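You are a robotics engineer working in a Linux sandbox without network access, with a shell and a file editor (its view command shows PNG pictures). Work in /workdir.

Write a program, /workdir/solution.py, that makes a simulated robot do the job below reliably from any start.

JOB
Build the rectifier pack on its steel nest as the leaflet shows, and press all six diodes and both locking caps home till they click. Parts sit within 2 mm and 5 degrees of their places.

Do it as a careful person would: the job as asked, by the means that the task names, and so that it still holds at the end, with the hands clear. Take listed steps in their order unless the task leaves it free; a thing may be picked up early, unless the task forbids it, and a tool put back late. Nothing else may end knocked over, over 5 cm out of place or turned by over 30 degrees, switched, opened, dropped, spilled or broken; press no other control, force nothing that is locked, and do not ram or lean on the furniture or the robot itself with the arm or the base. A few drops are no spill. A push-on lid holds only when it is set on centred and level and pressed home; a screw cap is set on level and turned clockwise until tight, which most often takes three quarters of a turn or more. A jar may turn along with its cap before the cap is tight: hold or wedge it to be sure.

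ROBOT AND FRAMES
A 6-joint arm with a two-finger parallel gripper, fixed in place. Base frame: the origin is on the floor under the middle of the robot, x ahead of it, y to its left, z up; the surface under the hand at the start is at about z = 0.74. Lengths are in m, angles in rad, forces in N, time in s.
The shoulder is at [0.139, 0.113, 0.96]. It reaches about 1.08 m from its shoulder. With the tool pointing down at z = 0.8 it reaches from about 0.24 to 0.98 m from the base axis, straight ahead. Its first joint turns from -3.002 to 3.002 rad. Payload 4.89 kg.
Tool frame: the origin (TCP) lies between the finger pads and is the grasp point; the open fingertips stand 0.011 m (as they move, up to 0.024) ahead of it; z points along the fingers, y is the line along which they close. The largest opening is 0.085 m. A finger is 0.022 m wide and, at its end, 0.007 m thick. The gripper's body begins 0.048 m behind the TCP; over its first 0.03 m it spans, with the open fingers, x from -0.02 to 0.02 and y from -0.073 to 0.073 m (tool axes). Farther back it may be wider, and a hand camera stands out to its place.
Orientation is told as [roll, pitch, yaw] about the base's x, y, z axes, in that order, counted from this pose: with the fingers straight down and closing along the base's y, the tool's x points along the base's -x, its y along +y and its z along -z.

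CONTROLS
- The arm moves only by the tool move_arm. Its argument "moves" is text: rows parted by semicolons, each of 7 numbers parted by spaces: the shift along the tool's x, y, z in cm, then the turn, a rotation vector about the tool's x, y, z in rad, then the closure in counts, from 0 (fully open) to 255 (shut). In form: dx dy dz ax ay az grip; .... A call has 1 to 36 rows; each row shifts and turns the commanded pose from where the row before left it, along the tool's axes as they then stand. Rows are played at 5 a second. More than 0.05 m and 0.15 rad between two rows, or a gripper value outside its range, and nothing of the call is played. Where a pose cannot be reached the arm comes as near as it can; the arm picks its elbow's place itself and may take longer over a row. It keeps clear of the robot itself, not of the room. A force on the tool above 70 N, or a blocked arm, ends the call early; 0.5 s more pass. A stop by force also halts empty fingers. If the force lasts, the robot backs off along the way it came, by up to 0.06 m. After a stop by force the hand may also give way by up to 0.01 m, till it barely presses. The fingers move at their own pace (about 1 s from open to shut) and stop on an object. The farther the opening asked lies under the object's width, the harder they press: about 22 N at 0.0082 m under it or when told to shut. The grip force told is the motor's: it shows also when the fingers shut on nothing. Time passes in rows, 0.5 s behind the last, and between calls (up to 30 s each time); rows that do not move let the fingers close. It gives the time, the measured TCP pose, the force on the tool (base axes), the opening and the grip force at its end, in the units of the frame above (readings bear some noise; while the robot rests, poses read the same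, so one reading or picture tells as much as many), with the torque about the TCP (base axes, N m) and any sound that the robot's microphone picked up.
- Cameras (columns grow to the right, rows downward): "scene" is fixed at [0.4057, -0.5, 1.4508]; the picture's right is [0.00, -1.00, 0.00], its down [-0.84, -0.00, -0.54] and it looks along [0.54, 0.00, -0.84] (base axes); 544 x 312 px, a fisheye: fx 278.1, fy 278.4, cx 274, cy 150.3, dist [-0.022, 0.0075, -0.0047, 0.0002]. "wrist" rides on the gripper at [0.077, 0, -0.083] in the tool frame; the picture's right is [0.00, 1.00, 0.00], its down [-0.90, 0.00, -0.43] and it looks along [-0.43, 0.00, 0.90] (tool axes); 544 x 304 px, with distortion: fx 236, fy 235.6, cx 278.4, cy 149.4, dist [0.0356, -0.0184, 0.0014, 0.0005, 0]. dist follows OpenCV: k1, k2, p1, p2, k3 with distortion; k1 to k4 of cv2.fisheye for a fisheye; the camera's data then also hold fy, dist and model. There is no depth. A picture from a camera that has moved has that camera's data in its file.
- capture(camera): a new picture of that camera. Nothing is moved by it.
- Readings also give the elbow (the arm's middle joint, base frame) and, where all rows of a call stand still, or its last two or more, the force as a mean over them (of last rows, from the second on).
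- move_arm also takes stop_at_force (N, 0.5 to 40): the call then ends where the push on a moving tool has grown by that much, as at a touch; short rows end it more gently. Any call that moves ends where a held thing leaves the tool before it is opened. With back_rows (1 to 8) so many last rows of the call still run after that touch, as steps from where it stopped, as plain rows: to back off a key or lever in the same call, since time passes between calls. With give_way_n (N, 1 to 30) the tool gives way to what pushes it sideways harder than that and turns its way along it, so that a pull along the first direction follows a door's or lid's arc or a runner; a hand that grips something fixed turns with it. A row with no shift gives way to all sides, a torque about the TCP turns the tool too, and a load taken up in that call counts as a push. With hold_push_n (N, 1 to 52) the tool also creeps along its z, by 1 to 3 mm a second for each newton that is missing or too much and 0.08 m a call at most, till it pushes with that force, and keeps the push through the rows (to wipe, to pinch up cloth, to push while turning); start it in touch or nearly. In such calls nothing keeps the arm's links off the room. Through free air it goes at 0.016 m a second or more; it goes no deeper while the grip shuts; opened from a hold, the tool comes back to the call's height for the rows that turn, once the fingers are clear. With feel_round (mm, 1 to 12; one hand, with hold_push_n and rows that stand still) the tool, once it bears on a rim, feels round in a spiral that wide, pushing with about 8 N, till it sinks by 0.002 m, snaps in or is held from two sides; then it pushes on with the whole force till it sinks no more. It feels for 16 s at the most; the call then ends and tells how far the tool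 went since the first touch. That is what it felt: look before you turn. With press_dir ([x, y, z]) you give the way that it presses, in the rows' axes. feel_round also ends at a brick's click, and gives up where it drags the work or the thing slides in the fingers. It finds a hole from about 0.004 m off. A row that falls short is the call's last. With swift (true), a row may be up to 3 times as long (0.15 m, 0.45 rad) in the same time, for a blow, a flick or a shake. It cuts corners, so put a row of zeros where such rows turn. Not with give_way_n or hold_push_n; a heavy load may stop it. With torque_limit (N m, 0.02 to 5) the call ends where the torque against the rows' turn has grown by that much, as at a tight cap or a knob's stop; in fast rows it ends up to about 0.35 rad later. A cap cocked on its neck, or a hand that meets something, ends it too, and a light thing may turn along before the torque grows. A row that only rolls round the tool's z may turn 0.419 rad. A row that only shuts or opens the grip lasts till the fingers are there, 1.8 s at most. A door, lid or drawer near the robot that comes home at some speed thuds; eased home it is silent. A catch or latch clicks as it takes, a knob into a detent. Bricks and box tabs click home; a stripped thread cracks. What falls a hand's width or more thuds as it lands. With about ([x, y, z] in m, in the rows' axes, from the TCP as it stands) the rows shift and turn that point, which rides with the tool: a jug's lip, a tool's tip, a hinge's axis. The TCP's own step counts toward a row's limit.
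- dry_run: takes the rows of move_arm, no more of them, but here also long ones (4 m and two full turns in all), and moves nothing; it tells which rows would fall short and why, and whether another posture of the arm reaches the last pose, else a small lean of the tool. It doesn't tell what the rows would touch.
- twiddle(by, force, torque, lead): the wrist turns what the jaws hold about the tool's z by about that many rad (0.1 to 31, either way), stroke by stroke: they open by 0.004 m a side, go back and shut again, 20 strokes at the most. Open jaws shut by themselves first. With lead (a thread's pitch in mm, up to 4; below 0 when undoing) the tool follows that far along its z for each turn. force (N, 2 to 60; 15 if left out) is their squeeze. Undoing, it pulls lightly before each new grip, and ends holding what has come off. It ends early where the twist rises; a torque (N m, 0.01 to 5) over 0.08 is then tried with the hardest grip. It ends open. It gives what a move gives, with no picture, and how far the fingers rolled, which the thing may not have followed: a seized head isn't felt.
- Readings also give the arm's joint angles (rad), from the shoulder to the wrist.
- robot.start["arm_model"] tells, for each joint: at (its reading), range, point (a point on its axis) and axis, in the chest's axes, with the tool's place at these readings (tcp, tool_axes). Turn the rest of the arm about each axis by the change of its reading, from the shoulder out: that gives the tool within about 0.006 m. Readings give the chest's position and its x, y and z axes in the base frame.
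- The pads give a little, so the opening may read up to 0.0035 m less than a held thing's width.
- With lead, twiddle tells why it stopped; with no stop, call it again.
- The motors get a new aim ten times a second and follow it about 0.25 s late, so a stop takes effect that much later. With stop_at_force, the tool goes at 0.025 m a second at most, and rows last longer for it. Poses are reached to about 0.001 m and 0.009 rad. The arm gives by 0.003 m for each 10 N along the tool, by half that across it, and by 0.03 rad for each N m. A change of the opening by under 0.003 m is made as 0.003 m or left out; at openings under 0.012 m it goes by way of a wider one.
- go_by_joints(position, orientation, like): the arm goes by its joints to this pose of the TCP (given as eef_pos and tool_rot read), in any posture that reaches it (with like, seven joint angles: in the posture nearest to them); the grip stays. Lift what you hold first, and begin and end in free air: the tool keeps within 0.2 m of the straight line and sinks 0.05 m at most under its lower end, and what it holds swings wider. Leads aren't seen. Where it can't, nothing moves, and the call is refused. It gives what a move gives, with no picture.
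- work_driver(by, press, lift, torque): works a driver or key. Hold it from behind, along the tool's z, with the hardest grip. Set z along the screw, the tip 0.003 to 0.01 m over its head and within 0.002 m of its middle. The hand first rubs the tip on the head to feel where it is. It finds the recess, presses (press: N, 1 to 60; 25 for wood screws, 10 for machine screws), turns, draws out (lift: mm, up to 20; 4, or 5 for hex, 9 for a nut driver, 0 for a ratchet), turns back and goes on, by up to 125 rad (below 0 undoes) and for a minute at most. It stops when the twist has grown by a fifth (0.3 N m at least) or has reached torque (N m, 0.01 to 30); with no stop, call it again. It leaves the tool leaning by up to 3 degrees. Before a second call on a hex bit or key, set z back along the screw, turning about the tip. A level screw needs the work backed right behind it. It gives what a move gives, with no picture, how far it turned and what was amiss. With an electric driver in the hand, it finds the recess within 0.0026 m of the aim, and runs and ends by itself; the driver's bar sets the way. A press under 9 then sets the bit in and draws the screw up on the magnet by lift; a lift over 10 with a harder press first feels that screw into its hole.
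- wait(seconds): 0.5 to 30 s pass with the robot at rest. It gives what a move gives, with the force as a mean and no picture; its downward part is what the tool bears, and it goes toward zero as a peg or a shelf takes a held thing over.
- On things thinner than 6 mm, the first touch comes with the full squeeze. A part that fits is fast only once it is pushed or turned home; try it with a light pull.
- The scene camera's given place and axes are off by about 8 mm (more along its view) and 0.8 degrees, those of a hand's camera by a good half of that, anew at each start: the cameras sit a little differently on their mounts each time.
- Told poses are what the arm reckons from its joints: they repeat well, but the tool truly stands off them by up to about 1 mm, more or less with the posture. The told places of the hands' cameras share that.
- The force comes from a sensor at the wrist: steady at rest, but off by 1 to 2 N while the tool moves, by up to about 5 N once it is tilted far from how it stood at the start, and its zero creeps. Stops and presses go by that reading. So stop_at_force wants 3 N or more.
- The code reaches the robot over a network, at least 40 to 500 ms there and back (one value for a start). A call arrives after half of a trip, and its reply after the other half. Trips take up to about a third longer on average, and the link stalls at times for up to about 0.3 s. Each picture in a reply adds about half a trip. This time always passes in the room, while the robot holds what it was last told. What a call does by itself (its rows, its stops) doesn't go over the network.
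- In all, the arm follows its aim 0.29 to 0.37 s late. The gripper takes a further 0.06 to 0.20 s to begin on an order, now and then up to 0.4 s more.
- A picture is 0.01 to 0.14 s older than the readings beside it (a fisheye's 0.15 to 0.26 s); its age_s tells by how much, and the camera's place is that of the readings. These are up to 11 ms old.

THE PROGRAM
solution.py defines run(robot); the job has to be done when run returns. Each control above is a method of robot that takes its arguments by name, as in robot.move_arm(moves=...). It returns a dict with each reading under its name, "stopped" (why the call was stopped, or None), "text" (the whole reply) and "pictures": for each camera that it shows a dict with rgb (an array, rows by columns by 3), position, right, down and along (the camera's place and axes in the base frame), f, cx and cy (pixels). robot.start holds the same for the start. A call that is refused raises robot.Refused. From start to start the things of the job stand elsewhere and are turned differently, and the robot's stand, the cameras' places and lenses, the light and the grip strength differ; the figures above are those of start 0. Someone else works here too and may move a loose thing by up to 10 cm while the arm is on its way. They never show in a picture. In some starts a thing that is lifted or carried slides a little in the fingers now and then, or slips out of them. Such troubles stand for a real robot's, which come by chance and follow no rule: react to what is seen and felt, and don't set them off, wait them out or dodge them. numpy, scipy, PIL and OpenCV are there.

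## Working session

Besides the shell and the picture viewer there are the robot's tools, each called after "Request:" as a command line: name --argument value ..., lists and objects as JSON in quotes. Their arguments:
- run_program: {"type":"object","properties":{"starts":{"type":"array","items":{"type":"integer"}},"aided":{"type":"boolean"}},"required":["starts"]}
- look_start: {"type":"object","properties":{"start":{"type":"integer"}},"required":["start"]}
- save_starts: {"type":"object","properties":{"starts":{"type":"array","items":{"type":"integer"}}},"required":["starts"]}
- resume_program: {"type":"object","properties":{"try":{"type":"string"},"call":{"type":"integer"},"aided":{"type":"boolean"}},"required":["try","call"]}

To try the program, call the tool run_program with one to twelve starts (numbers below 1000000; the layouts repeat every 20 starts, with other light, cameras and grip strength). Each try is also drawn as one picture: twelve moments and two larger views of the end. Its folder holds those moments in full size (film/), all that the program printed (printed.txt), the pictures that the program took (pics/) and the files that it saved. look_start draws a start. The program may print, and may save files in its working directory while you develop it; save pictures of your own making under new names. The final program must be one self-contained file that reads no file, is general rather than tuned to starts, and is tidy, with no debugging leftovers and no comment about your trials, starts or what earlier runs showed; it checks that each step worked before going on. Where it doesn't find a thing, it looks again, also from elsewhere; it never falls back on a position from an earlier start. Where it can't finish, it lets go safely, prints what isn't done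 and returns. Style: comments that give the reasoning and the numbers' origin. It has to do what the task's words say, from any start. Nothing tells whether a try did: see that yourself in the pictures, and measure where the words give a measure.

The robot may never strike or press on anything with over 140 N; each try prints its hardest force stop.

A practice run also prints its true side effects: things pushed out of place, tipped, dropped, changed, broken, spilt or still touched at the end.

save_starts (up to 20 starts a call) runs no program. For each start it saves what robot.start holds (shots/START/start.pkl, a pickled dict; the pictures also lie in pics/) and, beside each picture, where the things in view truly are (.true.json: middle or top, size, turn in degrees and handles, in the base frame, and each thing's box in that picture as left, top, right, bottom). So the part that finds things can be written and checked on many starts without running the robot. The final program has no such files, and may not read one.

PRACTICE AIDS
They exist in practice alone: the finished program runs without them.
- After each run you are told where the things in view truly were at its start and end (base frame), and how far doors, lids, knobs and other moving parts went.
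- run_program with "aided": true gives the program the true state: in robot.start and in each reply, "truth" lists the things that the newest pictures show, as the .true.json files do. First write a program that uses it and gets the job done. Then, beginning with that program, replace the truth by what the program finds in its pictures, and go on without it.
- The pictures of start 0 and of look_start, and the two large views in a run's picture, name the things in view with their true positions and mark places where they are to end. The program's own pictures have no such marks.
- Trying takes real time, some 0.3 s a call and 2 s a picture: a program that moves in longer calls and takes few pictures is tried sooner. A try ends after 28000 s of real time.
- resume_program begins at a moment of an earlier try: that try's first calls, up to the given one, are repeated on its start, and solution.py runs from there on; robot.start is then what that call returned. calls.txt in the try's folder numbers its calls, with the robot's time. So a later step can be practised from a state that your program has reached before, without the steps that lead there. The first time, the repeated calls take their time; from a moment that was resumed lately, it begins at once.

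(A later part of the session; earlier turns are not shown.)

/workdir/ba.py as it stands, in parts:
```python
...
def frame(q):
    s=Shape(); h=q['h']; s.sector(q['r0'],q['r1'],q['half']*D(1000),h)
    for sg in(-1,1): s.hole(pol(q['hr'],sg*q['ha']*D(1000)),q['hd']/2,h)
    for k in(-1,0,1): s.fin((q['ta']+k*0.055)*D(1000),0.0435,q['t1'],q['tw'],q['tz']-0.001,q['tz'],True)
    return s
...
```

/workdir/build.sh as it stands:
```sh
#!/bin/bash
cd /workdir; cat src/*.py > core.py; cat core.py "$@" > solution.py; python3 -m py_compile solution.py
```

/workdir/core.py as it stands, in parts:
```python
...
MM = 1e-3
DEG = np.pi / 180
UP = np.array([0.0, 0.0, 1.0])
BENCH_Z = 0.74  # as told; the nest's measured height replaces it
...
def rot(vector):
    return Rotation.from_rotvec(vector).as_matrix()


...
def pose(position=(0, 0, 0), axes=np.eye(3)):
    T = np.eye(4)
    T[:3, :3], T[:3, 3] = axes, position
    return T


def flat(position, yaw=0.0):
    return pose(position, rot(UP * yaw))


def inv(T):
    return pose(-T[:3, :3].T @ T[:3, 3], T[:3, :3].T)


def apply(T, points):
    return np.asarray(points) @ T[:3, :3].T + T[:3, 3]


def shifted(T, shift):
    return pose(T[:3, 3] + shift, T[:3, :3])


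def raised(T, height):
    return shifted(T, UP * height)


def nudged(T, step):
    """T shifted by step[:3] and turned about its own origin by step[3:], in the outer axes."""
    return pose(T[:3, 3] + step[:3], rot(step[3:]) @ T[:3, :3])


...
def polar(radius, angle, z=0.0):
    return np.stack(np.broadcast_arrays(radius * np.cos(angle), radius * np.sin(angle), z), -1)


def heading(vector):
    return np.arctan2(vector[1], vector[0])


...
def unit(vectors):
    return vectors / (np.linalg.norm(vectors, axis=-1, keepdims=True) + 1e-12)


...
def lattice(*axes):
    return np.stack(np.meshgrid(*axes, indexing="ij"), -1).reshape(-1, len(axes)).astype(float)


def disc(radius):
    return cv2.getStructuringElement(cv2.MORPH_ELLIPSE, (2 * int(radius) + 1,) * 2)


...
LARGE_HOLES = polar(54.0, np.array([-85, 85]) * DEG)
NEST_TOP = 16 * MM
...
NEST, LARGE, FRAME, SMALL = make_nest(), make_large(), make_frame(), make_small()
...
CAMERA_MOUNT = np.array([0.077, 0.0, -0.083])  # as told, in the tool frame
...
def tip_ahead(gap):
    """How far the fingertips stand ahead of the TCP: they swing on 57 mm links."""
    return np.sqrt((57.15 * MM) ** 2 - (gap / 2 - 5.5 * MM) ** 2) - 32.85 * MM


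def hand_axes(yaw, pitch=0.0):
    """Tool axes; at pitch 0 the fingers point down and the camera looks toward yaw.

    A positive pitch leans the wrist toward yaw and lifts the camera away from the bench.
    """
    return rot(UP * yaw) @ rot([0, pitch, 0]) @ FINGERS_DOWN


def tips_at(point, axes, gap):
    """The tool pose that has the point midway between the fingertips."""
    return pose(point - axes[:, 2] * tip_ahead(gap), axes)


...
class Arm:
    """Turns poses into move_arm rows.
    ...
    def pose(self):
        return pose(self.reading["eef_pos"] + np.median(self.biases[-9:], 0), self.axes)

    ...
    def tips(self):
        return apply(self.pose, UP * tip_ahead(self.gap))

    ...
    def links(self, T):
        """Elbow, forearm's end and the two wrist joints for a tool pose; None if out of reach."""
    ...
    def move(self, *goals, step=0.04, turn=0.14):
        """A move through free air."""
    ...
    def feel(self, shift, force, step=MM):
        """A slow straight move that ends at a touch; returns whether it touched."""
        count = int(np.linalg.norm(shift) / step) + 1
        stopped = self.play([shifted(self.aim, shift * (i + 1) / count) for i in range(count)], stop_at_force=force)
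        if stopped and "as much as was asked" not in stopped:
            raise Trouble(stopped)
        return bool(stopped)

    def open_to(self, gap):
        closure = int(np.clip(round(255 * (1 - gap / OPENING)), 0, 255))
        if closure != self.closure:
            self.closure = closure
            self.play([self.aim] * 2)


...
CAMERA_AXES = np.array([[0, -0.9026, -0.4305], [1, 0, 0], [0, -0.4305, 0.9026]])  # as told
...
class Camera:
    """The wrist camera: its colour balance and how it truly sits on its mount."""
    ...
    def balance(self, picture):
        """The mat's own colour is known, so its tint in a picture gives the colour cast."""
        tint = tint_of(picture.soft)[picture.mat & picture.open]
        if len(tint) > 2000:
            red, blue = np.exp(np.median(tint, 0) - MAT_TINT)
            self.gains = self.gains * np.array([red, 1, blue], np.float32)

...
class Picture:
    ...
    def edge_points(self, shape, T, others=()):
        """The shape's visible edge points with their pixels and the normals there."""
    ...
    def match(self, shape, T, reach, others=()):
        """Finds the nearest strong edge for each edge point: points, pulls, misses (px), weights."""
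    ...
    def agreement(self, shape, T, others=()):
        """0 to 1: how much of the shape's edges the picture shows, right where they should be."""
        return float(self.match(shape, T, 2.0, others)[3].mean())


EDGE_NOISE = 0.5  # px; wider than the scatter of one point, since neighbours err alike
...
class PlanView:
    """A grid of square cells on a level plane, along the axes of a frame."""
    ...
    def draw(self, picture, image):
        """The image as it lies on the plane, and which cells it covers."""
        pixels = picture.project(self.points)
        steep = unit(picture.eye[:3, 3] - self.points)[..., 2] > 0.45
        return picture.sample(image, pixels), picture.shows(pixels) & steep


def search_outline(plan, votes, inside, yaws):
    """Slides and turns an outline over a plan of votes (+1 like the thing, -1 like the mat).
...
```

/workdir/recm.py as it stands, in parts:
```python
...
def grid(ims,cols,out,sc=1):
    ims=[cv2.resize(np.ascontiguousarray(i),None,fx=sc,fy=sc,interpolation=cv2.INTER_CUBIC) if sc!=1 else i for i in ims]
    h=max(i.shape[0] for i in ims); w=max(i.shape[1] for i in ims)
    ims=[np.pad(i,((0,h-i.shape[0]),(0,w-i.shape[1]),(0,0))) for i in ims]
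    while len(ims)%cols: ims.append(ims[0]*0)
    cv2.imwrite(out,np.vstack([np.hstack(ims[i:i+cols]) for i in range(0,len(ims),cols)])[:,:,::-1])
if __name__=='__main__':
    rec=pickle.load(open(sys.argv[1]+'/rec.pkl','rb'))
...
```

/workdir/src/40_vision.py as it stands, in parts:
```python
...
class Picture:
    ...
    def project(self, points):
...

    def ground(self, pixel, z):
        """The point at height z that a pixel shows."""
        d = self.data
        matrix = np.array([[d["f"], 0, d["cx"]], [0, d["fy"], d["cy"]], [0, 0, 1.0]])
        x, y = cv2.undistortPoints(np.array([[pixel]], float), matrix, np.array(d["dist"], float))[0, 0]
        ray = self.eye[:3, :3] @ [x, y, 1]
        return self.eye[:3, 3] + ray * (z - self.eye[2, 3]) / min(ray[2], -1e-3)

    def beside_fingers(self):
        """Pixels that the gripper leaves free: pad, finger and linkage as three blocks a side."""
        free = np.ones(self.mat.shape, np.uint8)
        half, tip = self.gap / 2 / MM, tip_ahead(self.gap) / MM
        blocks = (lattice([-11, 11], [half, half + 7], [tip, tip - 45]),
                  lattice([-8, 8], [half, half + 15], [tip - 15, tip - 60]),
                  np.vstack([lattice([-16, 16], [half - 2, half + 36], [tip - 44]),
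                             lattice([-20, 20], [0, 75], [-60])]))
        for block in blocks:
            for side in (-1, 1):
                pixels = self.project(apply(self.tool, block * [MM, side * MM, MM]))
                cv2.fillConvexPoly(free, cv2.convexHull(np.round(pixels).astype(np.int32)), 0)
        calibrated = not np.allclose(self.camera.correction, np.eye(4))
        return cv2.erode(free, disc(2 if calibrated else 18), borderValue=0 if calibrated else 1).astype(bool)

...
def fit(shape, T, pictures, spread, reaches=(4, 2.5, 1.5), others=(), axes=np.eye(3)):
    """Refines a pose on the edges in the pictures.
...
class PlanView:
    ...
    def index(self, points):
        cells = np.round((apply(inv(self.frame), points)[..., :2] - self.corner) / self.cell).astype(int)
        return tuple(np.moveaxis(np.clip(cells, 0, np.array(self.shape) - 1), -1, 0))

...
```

View /workdir/v/a.png

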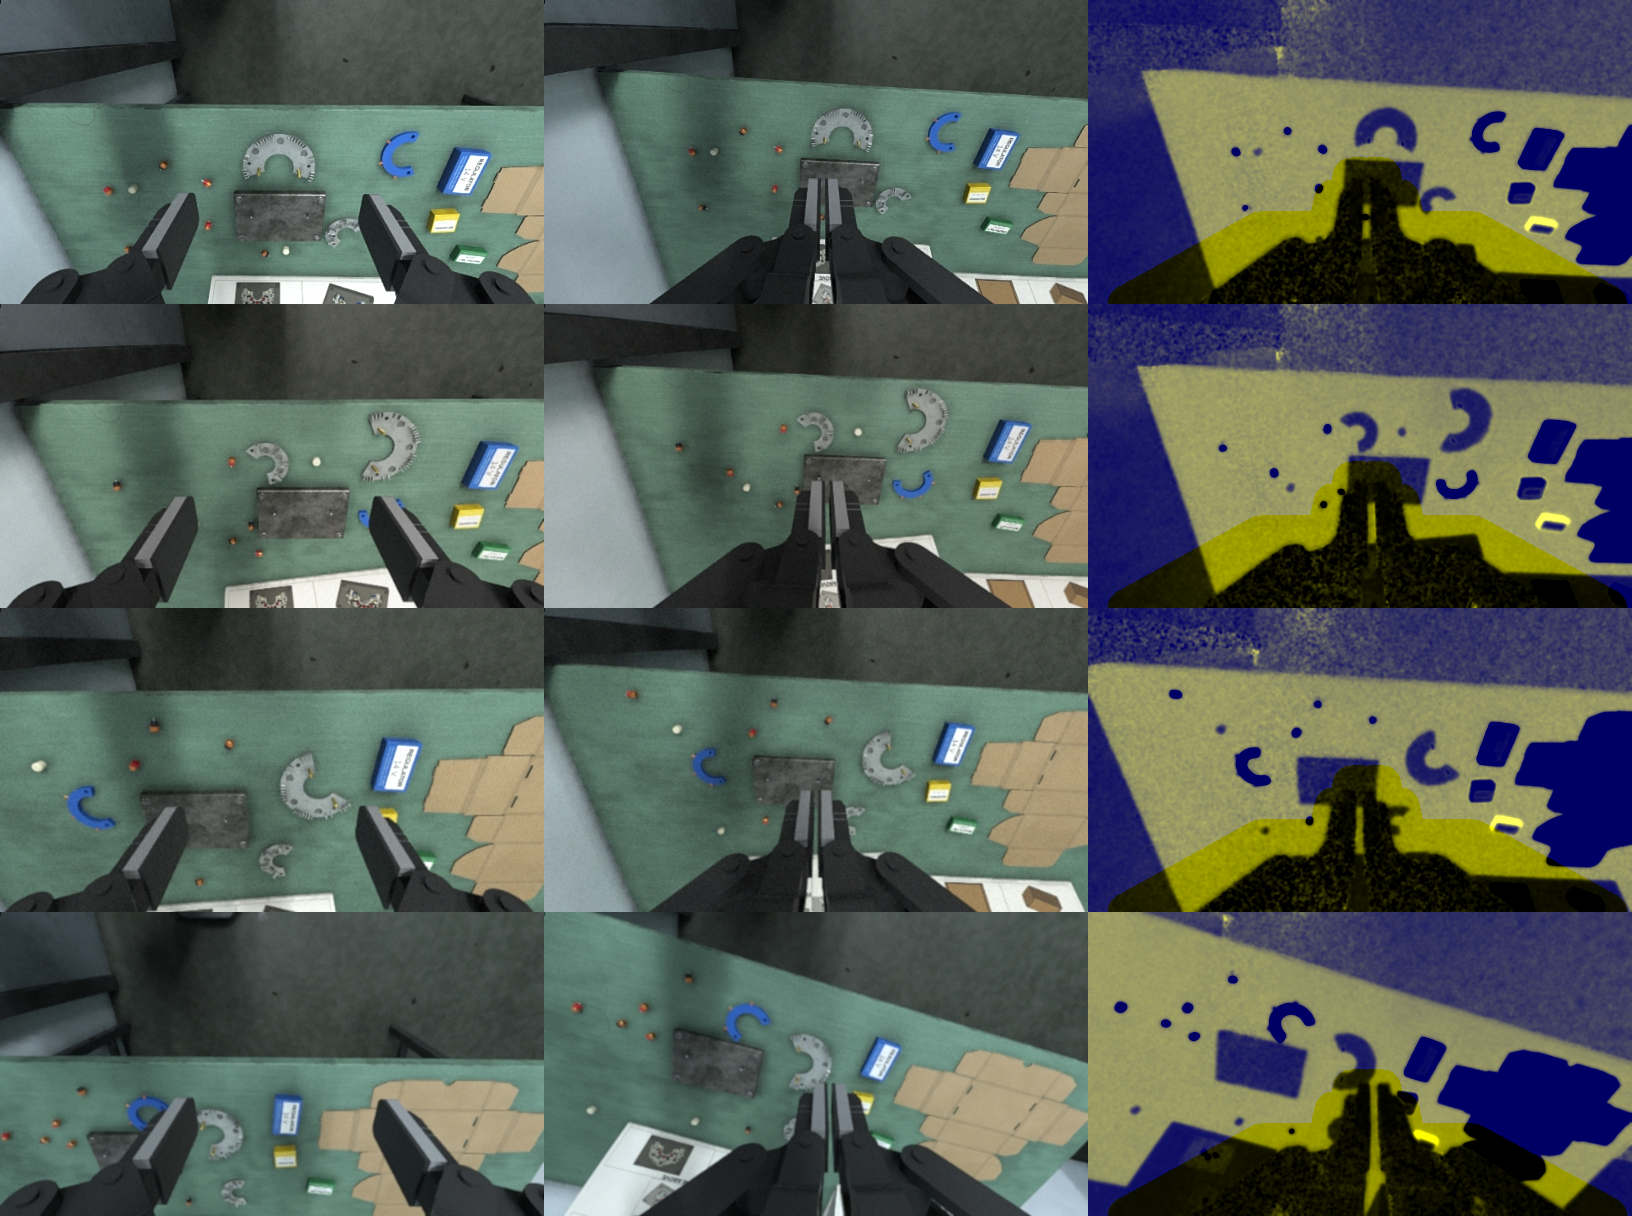

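```bash
cd /workdir && cat > t_cal.py <<'EOF'
from core import *
import pickle,recm,sys,time,glob
def load(run):
    rec=pickle.load(open(f'{run}/rec.pkl','rb'))
    cam=Camera(None)
    for k in (0,1): cam.balance(Picture(cam,rec[k][1],rec[k][2]))
    return cam,rec
def coarse(p):
    plan=PlanView(flat([0,0,BENCH_Z+0.008]),(-1.2,1.2),(-1.2,1.2),0.005)
    m,seen=plan.draw(p,p.mat); d,_=plan.draw(p,(~p.mat)&(p.soft.max(2)<1.0*np.median(p.soft[...,1][p.mat])))
    votes=(d-m)*seen; box=NEST.boxes[0]
    sc,T=search_outline(plan,votes,lambda q,g:(abs(q[...,0])<box[4]+g)&(abs(q[...,1])<box[5]+g),np.arange(0,180,5)*DEG)
    if T[:3,0]@T[:3,3]<0: T=T@flat([0,0,0],np.pi)
    return T@pose(-box[:3])
def calibrate(cam,nest,pictures):
    spread=np.r_[[5*MM]*3,[10*MM]*3,10*MM,10*MM,2*MM,3*DEG]
    amount,first=np.zeros(10),nest
    for reach in (14,14,10,7,5,3,3,2,2,1.5,1.5):
        normal,right=np.eye(10),-amount
        for p in pictures:
            points,pull,miss,weight=p.match(NEST,nest,reach)
            eye=p.eye
            J=np.c_[-pull@eye[:3,:3],-np.cross(points-eye[:3,3],pull)@eye[:3,:3],pull,np.cross(points-nest[:3,3],pull)[:,2]]*spread/EDGE_NOISE
            normal=normal+J.T@(J*weight[:,None]); right=right+J.T@(weight*miss/EDGE_NOISE)
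        amount=amount+np.linalg.solve(normal,right); step=amount*spread
        cam.correction=pose(step[:3],rot(step[3:6])); nest=nudged(first,np.r_[step[6:9],0,0,step[9]])
    return nest,step,np.sqrt(np.diag(np.linalg.inv(normal)))*spread
def overlay(p,items,sc=2,crop=None):
    im=cv2.resize(p.data['rgb'],None,fx=sc,fy=sc,interpolation=cv2.INTER_CUBIC)
    for sh,T in items:
        _,px,_=p.edge_points(sh,T)
        for u,v in (px+0.5)*sc-0.5: cv2.circle(im,(int(round(u)),int(round(v))),0 if sc<4 else 1,(255,255,0),-1)
    if crop is not None:
        x0,y0,x1,y1=[int(c*sc) for c in crop]; im=im[max(y0,0):y1,max(x0,0):x1]
    return im
if __name__=='__main__':
  np.set_printoptions(suppress=True,precision=2,linewidth=200)
  for run in sys.argv[1:]:
    cam,rec=load(run); t=time.time()
    ps=[Picture(cam,d,g) for t_,d,g in rec if t_ in('cal','over','scan')]
    nest=coarse(ps[0]); nest,step,sd=calibrate(cam,nest,ps)
    print(run,nest[:3,3]*1000,round(heading(nest[:3,0])/DEG,2),step[:6]*1000,np.array([p.agreement(NEST,nest) for p in ps]),round(time.time()-t,1))
  print(sd*1000)
  recm.grid([overlay(p,[(NEST,nest)],2,(100,20,444,260)) for p in ps[2:]],3,'v/a.png')
EOF
python3 t_cal.py runs/008_start{0,1,2,4,5,6,8} runs/007_start0
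```

```text
runs/008_start0 [ 535.23 -422.92  736.45] -45.0 [ 2.96 -1.89  3.59 -0.77  6.45  7.31] [0.45 0.5  0.52 0.51 0.71 0.51 0.56 0.37] 1.0
runs/008_start1 [775.66 130.57 737.09] 0.03 [-2.2   3.11  5.55  0.83 -6.3   6.61] [0.45 0.51 0.6  0.62 0.66 0.49 0.6  0.39] 0.9
runs/008_start2 [726.2  -19.88 736.71] 0.09 [-4.32  3.64  8.34 -0.81  6.14 -5.35] [0.28 0.44 0.42 0.31 0.55 0.4  0.44 0.21] 1.0
runs/008_start4 [627.02  31.02 737.24] -0.02 [ 1.78  0.03  7.5   0.72  6.36 -3.91] [0.5  0.52 0.55 0.6  0.64 0.54 0.61 0.38] 1.0
runs/008_start5 [676.24  28.87 736.59] -0.0 [-5.94  1.4  -7.51 -3.78 -3.73 -3.28] [0.46 0.51 0.56 0.55 0.67 0.53 0.63 0.37] 1.0
runs/008_start6 [728.68 -70.04 741.96] -0.23 [ 5.98 -0.82  2.84 -1.   -3.25  6.21] [0.29 0.44 0.32 0.3  0.46 0.42 0.52 0.38] 0.9
runs/008_start8 [775.85  31.58 737.21] 0.16 [-0.68  2.7  -0.5   8.71  2.25 -4.03] [0.61 0.56 0.64 0.74 0.75 0.51 0.64 0.48] 1.0
runs/007_start0 [ 535.16 -422.88  736.54] -44.92 [ 2.78 -1.89  3.43 -1.15  7.46  6.4 ] [0.5  0.53 0.53 0.51 0.69 0.53 0.53 0.43] 0.9
[0.06 0.14 0.14 0.51 0.23 0.42 0.04 0.04 0.14 0.69]
```

View /workdir/v/a.png

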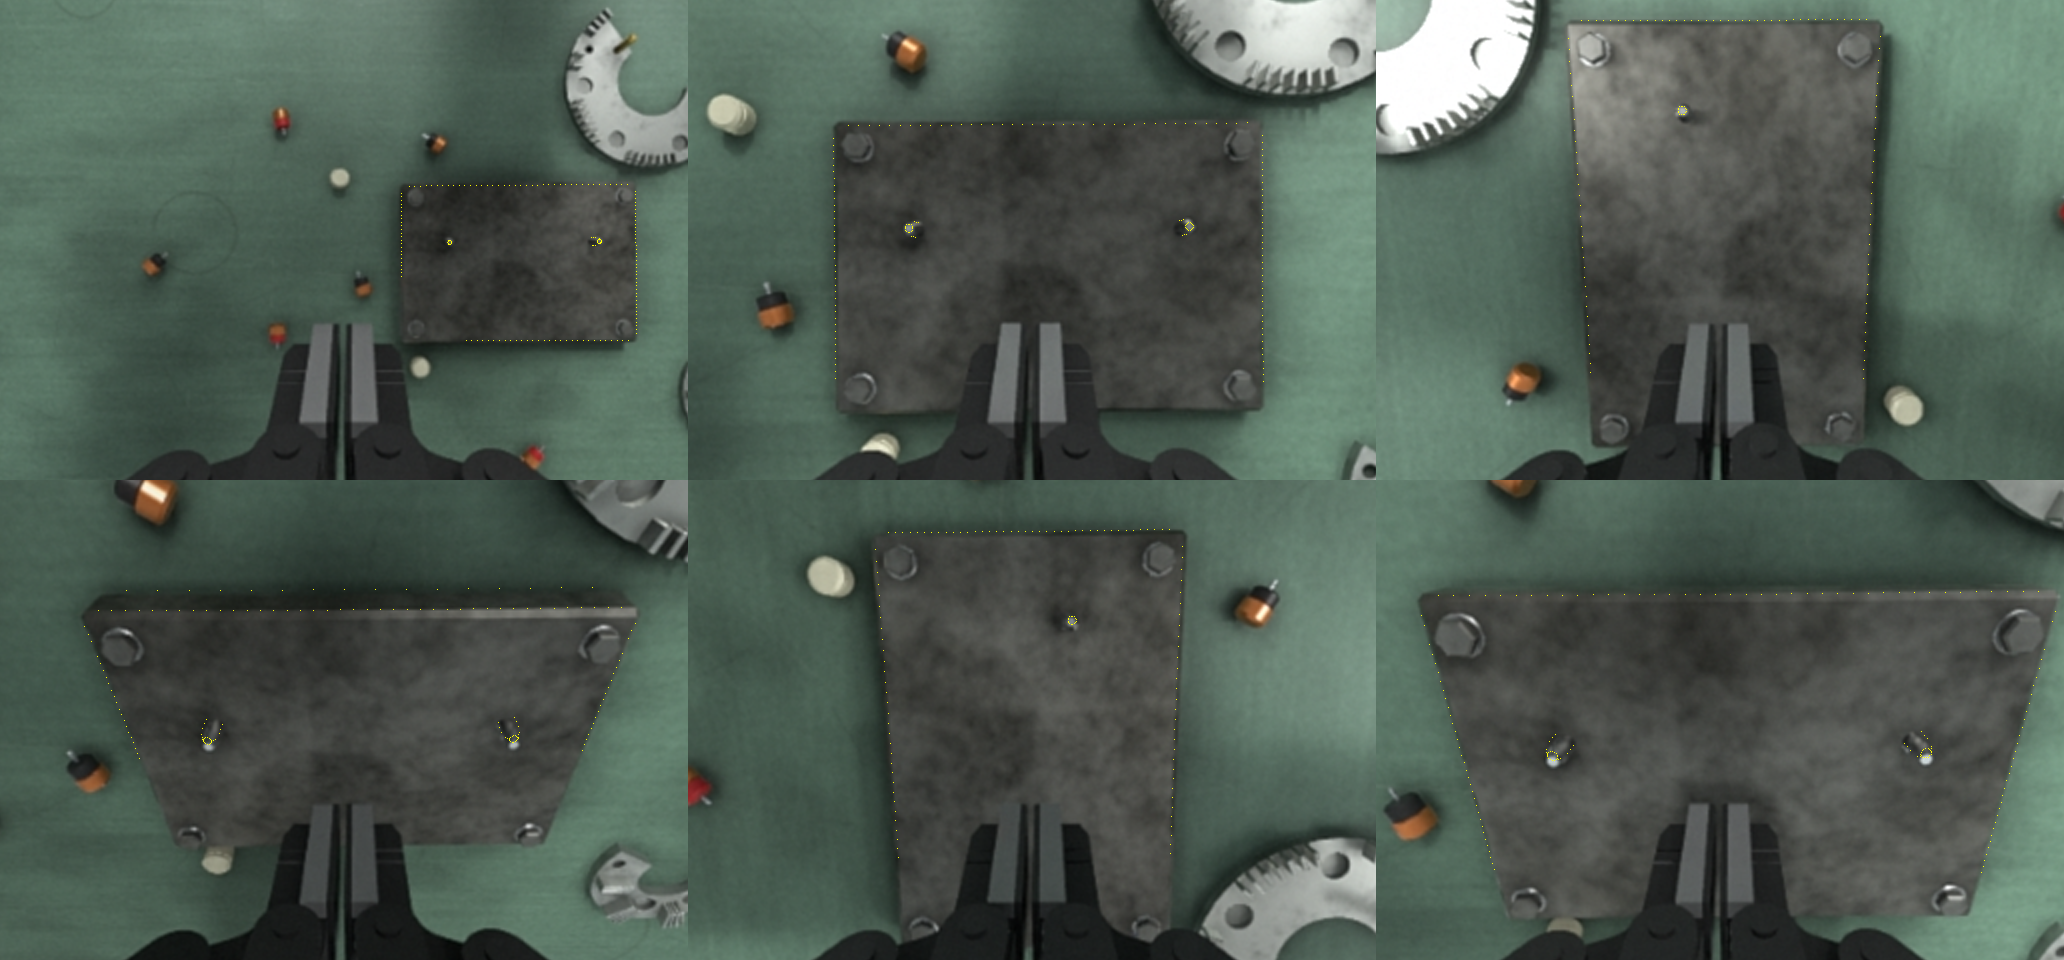

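```bash
cd /workdir && python3 - <<'EOF'
s=open('src/40_vision.py').read()
old=s[s.index("    def ground(self, pixel, z):"):s.index("    def beside_fingers")]
new='''    def rays(self, pixels):
        """The pixels' lines of sight in the camera's frame."""
        d = self.data
        matrix = np.array([[d["f"], 0, d["cx"]], [0, d["fy"], d["cy"]], [0, 0, 1.0]])
        ideal = cv2.undistortPoints(np.array(pixels, float).reshape(-1, 1, 2), matrix, np.array(d["dist"], float))
        return np.c_[ideal[:, 0], np.ones(len(ideal))]

    def ground(self, rays, z):
        """Where the lines of sight meet the height z."""
        rays = rays @ self.eye[:3, :3].T
        return self.eye[:3, 3] + rays * (z - self.eye[2, 3]) / np.minimum(rays[:, 2:], -1e-3)

'''
s=s.replace(old,new)
open('src/40_vision.py','w').write(s)
EOF
./build.sh; cat > t_cal2.py <<'EOF'
from t_cal import *
from scipy.optimize import least_squares
def texture(plan,p):
    grey,seen=plan.draw(p,np.log(p.sharp.sum(2)+12))
    blur=lambda im,s: cv2.GaussianBlur(im*seen,(0,0),s)/(cv2.GaussianBlur(seen.astype(np.float32),(0,0),s)+1e-6)
    band=(blur(grey,1.5)-blur(grey,10))*seen
    return np.clip(128+40*band/(band[seen].std()+1e-6),0,255).astype(np.uint8),seen
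def calib2(cam,nest,pictures,show=None):
    step=np.zeros(7); 
    for rnd,reach in enumerate((30,6,3)):
        plan=PlanView(raised(nest,NEST_TOP+step[6]),(-0.05,0.09),(-0.1,0.1),0.5*MM)
        drawn=[texture(plan,p) for p in pictures]
        first,seen0=drawn[0]; pairs=[]
        half=24
        spots=lattice(np.arange(-15,60,15),np.arange(-60,61,15),[16])*MM
        spots=[s for s in spots if np.linalg.norm(s[:2]-LARGE_HOLES[:,:2]*MM,axis=1).min()>0.02]
        for k,(image,seen) in enumerate(drawn[1:],1):
            a,b=[],[]
            for s in spots:
                i,j=plan.index(apply(nest,s)); r=half+reach
                near=np.s_[i-half:i+half+1,j-half:j+half+1]; wide=np.s_[i-r:i+r+1,j-r:j+r+1]
                if not (seen0[near].all() and seen[near].all()): continue
                sc=cv2.matchTemplate(image[wide],first[near],cv2.TM_CCOEFF_NORMED)
                u,v=np.unravel_index(sc[1:-1,1:-1].argmax(),sc[1:-1,1:-1].shape); u+=1;v+=1
                if sc[u,v]<0.6 or sc[u,v]<sc.max(): continue
                du=0.5*(sc[u-1,v]-sc[u+1,v])/(sc[u-1,v]-2*sc[u,v]+sc[u+1,v]); dv=0.5*(sc[u,v-1]-sc[u,v+1])/(sc[u,v-1]-2*sc[u,v]+sc[u,v+1])
                a.append(plan.points[i,j]); b.append(plan.points[i,j]+nest[:3,:3]@[u+du-reach,v+dv-reach,0]*plan.cell)
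            if a: pairs.append((pictures[k],pictures[0].rays(pictures[0].project(np.array(a))),pictures[k].rays(pictures[k].project(np.array(b)))))
        def res(x):
            cam.correction=pose(x[:3],rot(x[3:6])); z=nest[2,3]+NEST_TOP+x[6]
            return np.r_[np.concatenate([(pictures[0].ground(a,z)-p.ground(b,z))[:,:2].ravel() for p,a,b in pairs])/(0.2*MM),x/(5*MM)]
        r=least_squares(res,step,loss='cauchy',x_scale=MM); step=r.x; e=res(step)
    if show: recm.grid([np.dstack([d[0]]*3) for d in drawn],3,show,1)
    return step,[len(p[1]) for p in pairs],np.median(abs(e))*0.2
if __name__=='__main__':
  np.set_printoptions(suppress=True,precision=2,linewidth=200)
  for run in sys.argv[1:]:
    cam,rec=load(run); t=time.time()
    ps=[Picture(cam,d,g) for t_,d,g in rec if t_ in('cal','over','scan')]
    nest=coarse(ps[0]); step,n,e=calib2(cam,nest,ps[3:],'v/b.png')
    nest=raised(nest,step[6]); nest=fit(NEST,nest,ps[3:],[0.01,0.01,0,0,0,0.05],(12,6,3,1.5))
    print(run,nest[:3,3]*1000,round(heading(nest[:3,0])/DEG,2),step[:6]*1000,n,round(e,3),np.array([p.agreement(NEST,nest) for p in ps]),round(time.time()-t,1))
  recm.grid([overlay(p,[(NEST,nest)],2,(100,20,444,260)) for p in ps[2:]],3,'v/a.png')
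EOF
python3 t_cal2.py runs/008_start{0,1,2,4,5,6,8} runs/007_start0
```

```text
runs/008_start0 [ 535.33 -422.94  739.8 ] -44.83 [ 2.94 -2.1   0.3  -2.67  6.65  2.81] [9, 19, 10, 13] 0.064 [0.44 0.47 0.43 0.54 0.66 0.4  0.49 0.49] 1.2
runs/008_start1 [775.55 130.65 740.88] 0.25 [-3.77  3.04  2.06 -0.68  2.29  0.28] [11, 20, 12, 18] 0.102 [0.35 0.27 0.31 0.66 0.52 0.46 0.48 0.44] 1.2
runs/008_start2 [724.97 -19.85 740.69] 0.27 [-5.07  4.15  5.29  0.67 10.37 -4.31] [11, 18, 12, 18] 0.077 [0.3  0.27 0.4  0.24 0.37 0.22 0.21 0.18] 1.2
runs/008_start4 [626.42  31.03 740.74] -0.12 [ 1.07 -0.3   4.07 -1.79  9.81 -4.93] [10, 18, 10, 13] 0.067 [0.5  0.35 0.52 0.49 0.35 0.35 0.3  0.33] 1.2
runs/008_start5 [675.53  29.84 739.98] 0.17 [-6.25  0.47 -8.29 -9.45 -2.13 -2.89] [11, 18, 10, 18] 0.071 [0.46 0.35 0.33 0.47 0.35 0.21 0.66 0.19] 1.3
runs/008_start6 [728.7  -70.19 741.5 ] -0.65 [ 5.34  0.16  4.62  5.72 -0.27  7.45] [8, 19, 10, 13] 0.076 [0.31 0.23 0.4  0.27 0.4  0.29 0.34 0.21] 1.2
runs/008_start8 [775.89  30.91 740.29] 0.05 [-1.75  1.54 -1.5   2.13  7.86 -8.48] [11, 19, 11, 16] 0.076 [0.38 0.31 0.49 0.47 0.58 0.26 0.27 0.3 ] 1.2
runs/007_start0 [ 535.1  -422.82  739.69] -44.75 [ 2.88 -2.34  0.86 -3.73  6.96  2.85] [10, 17, 10, 12] 0.061 [0.47 0.39 0.48 0.51 0.62 0.31 0.46 0.31] 1.3
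```

View /workdir/v/b.png

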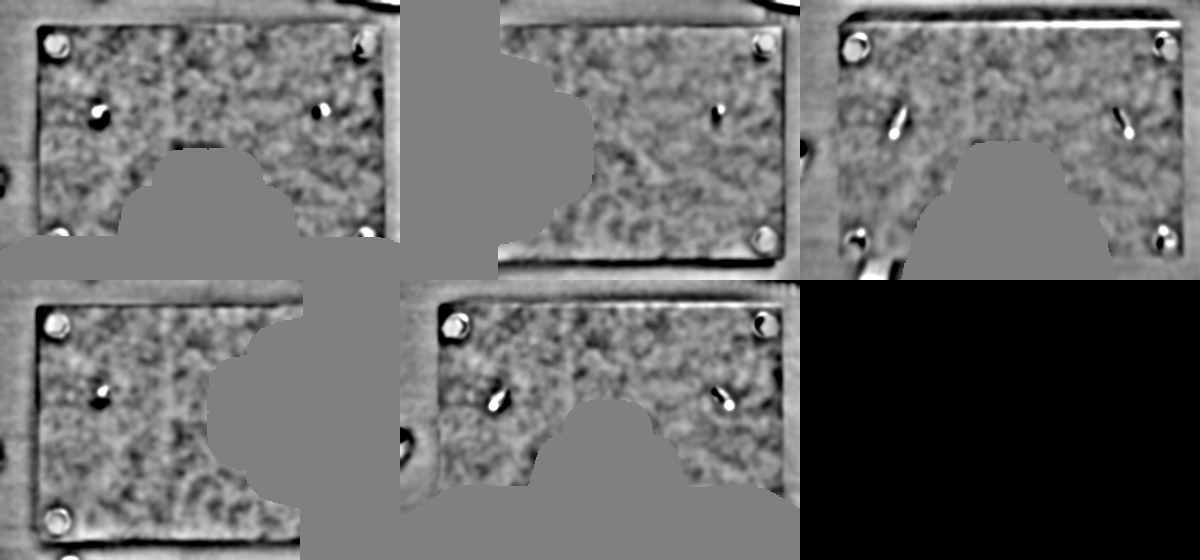

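```bash
cd /workdir && cat > t_fing.py <<'EOF'
from t_cal2 import *
ims=[]
for run in ('runs/008_start0','runs/008_start5','runs/008_start8'):
    cam,rec=load(run)
    ps=[Picture(cam,d,g) for t_,d,g in rec if t_ in('cal','over','scan')]
    nest=coarse(ps[0]); step,n,e=calib2(cam,nest,ps[3:])
    for k,crop in ((0,(120,180,210,290)),(0,(340,180,430,290)),(4,(230,170,320,280))):
        p=Picture(cam,rec[k][1],rec[k][2]); sc=5
        im=cv2.resize(np.clip(255*(p.data['rgb']/255.)**0.6,0,255).astype(np.uint8),None,fx=sc,fy=sc,interpolation=cv2.INTER_CUBIC)
        h,t=p.gap/2,tip_ahead(p.gap)
        for s in (-1,1):
            c=lattice([-0.011,0.011],[s*h,s*(h+0.007)],[t,t-0.0375])
            px=(p.project(apply(p.tool,c))+0.5)*sc-0.5
            for a,b in ((4,5),(4,6),(6,7),(5,7),(0,4),(0,1),(1,5)):
                for q in np.linspace(0,1,12): cv2.circle(im,tuple(int(round(v)) for v in px[a]*q+px[b]*(1-q)),1,(255,255,0),-1)
        x0,y0,x1,y1=[c*sc for c in crop]; ims.append(im[y0:y1,x0:x1]); print(p.gap)
recm.grid(ims,3,'v/a.png')
EOF
python3 t_fing.py
```

```text
0.0851
0.0851
0.0017
0.0851
0.0851
0.0023
0.0852
0.0852
0.0024
```

View /workdir/v/a.png

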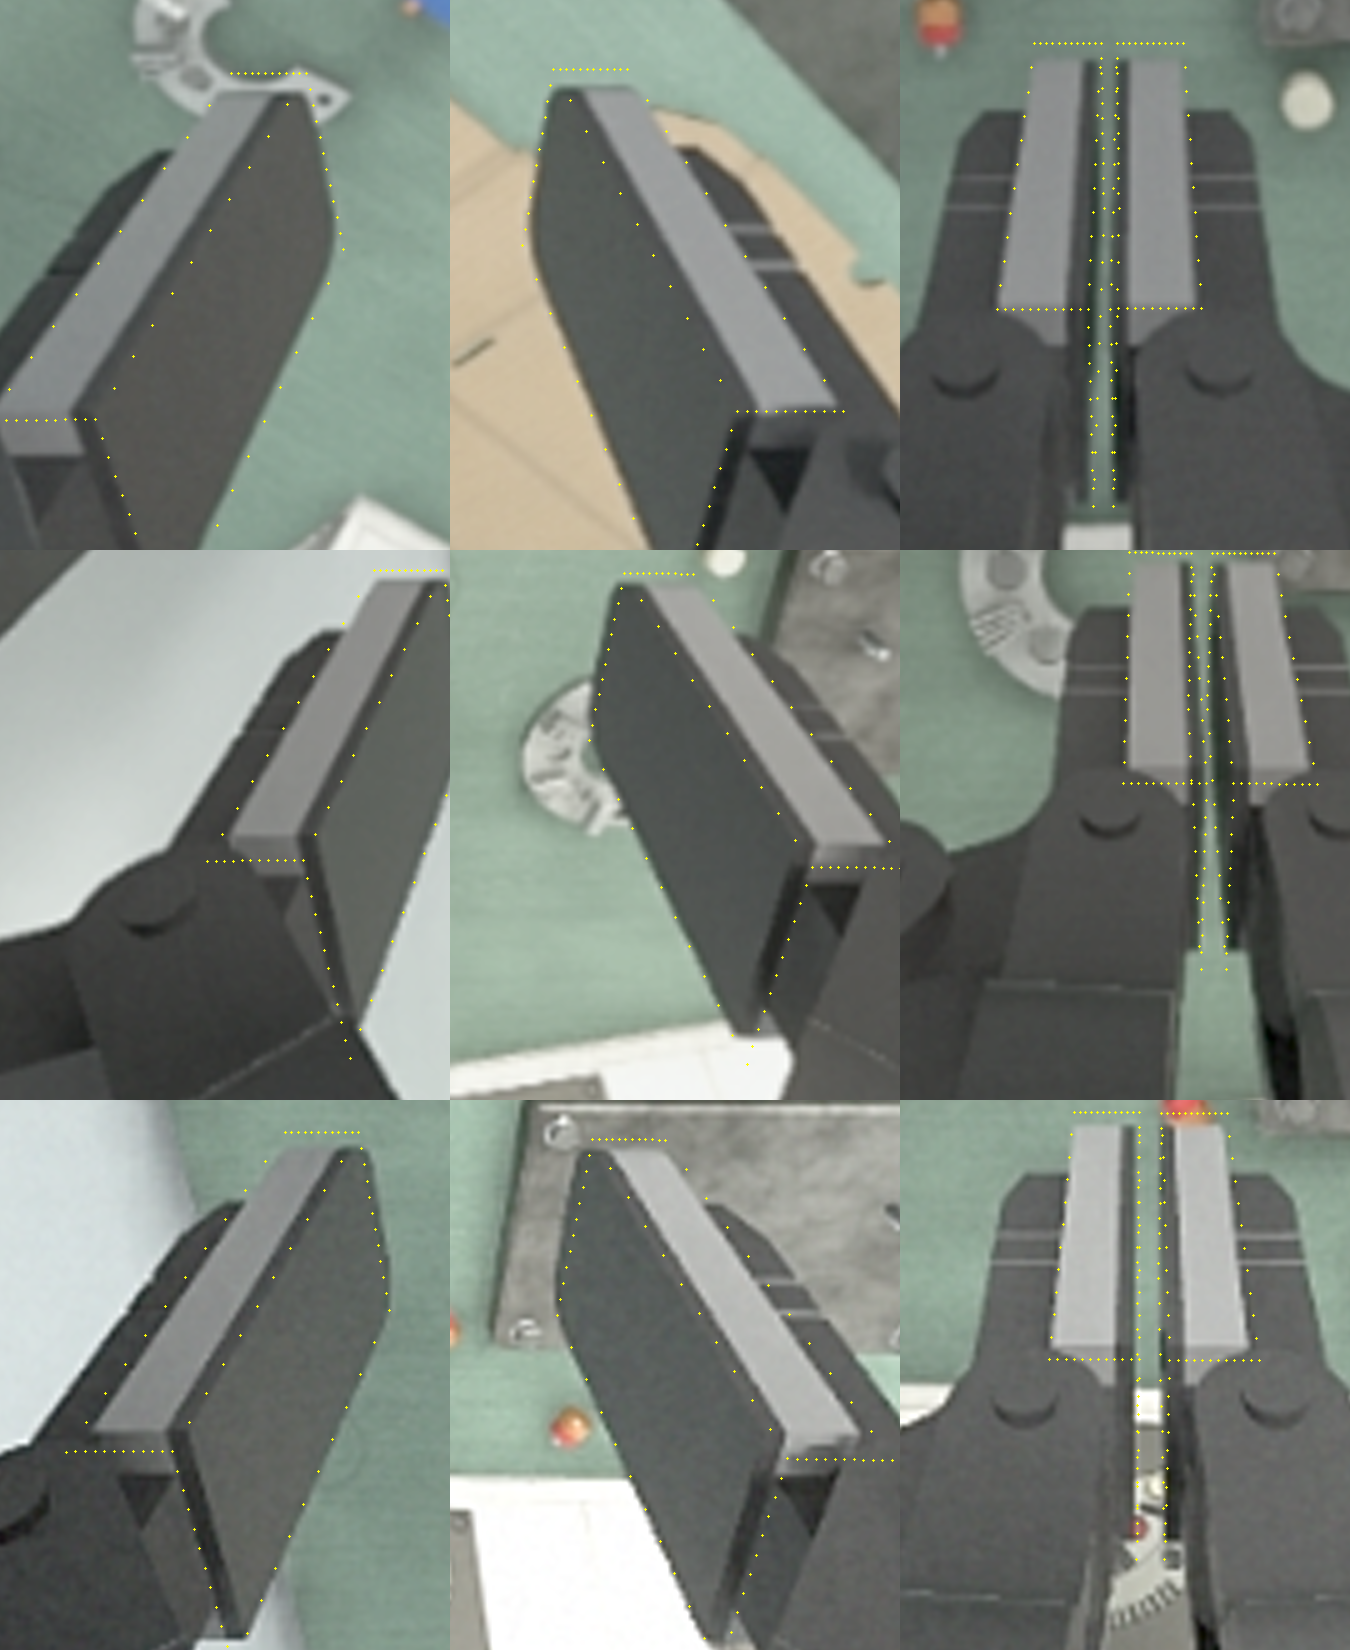

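```bash
cd /workdir && cat > dev/survey.py <<'EOF'

import pickle
def run(robot):
    arm=Arm(robot); cam=Camera(arm); rec=[]
    def take(tag):
        p=cam.take(); rec.append((tag,p.data,p.gap)); pickle.dump(rec,open('rec.pkl','wb')); return p
    def view(target,dist,yaw,pitch):
        for less in range(0,60,5):
            ax=hand_axes(yaw,(pitch-less)*DEG); eye=target-ax@CAMERA_AXES[:,2]*dist
            T=pose(eye-ax@CAMERA_MOUNT,ax)
            if arm.links(T) is not None and arm.links(shifted(T,unit(T[:3,3]*[1,1,0])*0.01)) is not None: break
        return T
    p=Picture(cam,robot.start['pictures']['wrist'],arm.gap); rec.append(('start',p.data,p.gap)); cam.balance(p)
    plan=PlanView(flat([0,0,BENCH_Z+0.008]),(-1.2,1.2),(-1.2,1.2),0.005)
    mat=np.zeros(plan.shape,bool); votes=np.zeros(plan.shape); box=NEST.boxes[0]
    def search(p):
        m,seen=plan.draw(p,p.mat); d,_=plan.draw(p,(~p.mat)&(p.soft.max(2)<1.3*np.median(p.soft[...,1][p.mat])))
        mat[cv2.morphologyEx(((m>0.5)&seen).astype(np.uint8),cv2.MORPH_OPEN,disc(3))>0]=True
        votes[seen]=(d-m)[seen]
        hull=cv2.fillConvexPoly(np.zeros(plan.shape,np.uint8),cv2.convexHull(cv2.findNonZero(mat.astype(np.uint8))),1)
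        sc,T=search_outline(plan,votes*hull,lambda q,g:(abs(q[...,0])<box[4]+g)&(abs(q[...,1])<box[5]+g),np.arange(0,180,5)*DEG)
        if T[:3,0]@T[:3,3]<0: T=T@flat([0,0,0],np.pi)
        return sc,flat([*T[:2,3],BENCH_Z],heading(T[:3,0]))@pose([-box[0],0,0])
    sc,N=search(p); scs=[sc]
    arm.move(pose([*arm.aim[:2,3],1.12],arm.aim[:3,:3]))
    for aside in (0,0.15,-0.1,0.3):
        if sc>0.7: break
        c=plan.points[mat].mean(0); a=heading(c)+aside
        arm.move(view(polar(np.clip(np.hypot(*c[:2]),0.6,0.8),a,BENCH_Z),0.5,a,0))
        p=take('look'); cam.balance(p); sc,N=search(p); scs.append(sc)
    yaw=heading(N[:3,0])
    arm.move(view(apply(N,[0.04,0,0]),0.46,yaw,15)); p=take('over'); cam.balance(p); sc,N=search(p); scs.append(sc)
    yaw=heading(N[:3,0])
    arm.open_to(0.002)
    for y in (0.22,-0.12):
        arm.move(view(apply(N,[0.07,y,0]),0.34,yaw,15)); take('scan')
    for x,y,d,dy,pi in ((0.03,0,0.2,0,25),(0.02,-0.03,0.2,-90,15),(0.04,-0.09,0.19,0,15),(0.02,0,0.19,0,-15),(0.04,0.09,0.19,0,15),(0.02,0.03,0.2,90,15),(0.02,0,0.155,0,0)):
        arm.move(view(apply(N,[x,y,0.01]),d,yaw+dy*DEG,pi)); take('cal')
    arm.move(tips_at(apply(N,[-0.01,0,0.022]),hand_axes(yaw),arm.gap))
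    f0=arm.force
    arm.feel(-UP*0.012,4); z=arm.tips[2]; f=arm.force-f0
    take('touch')
    arm.move(raised(arm.aim,0.03)); arm.open_to(0.085); take('open')
    print(np.round(scs,2),np.round(N[:3,3],3),round(z,4),np.round(f,1))
    pickle.dump((N,z,f),open('touch.pkl','wb'))
EOF
./build.sh dev/survey.py
```

```text
(no output)
```

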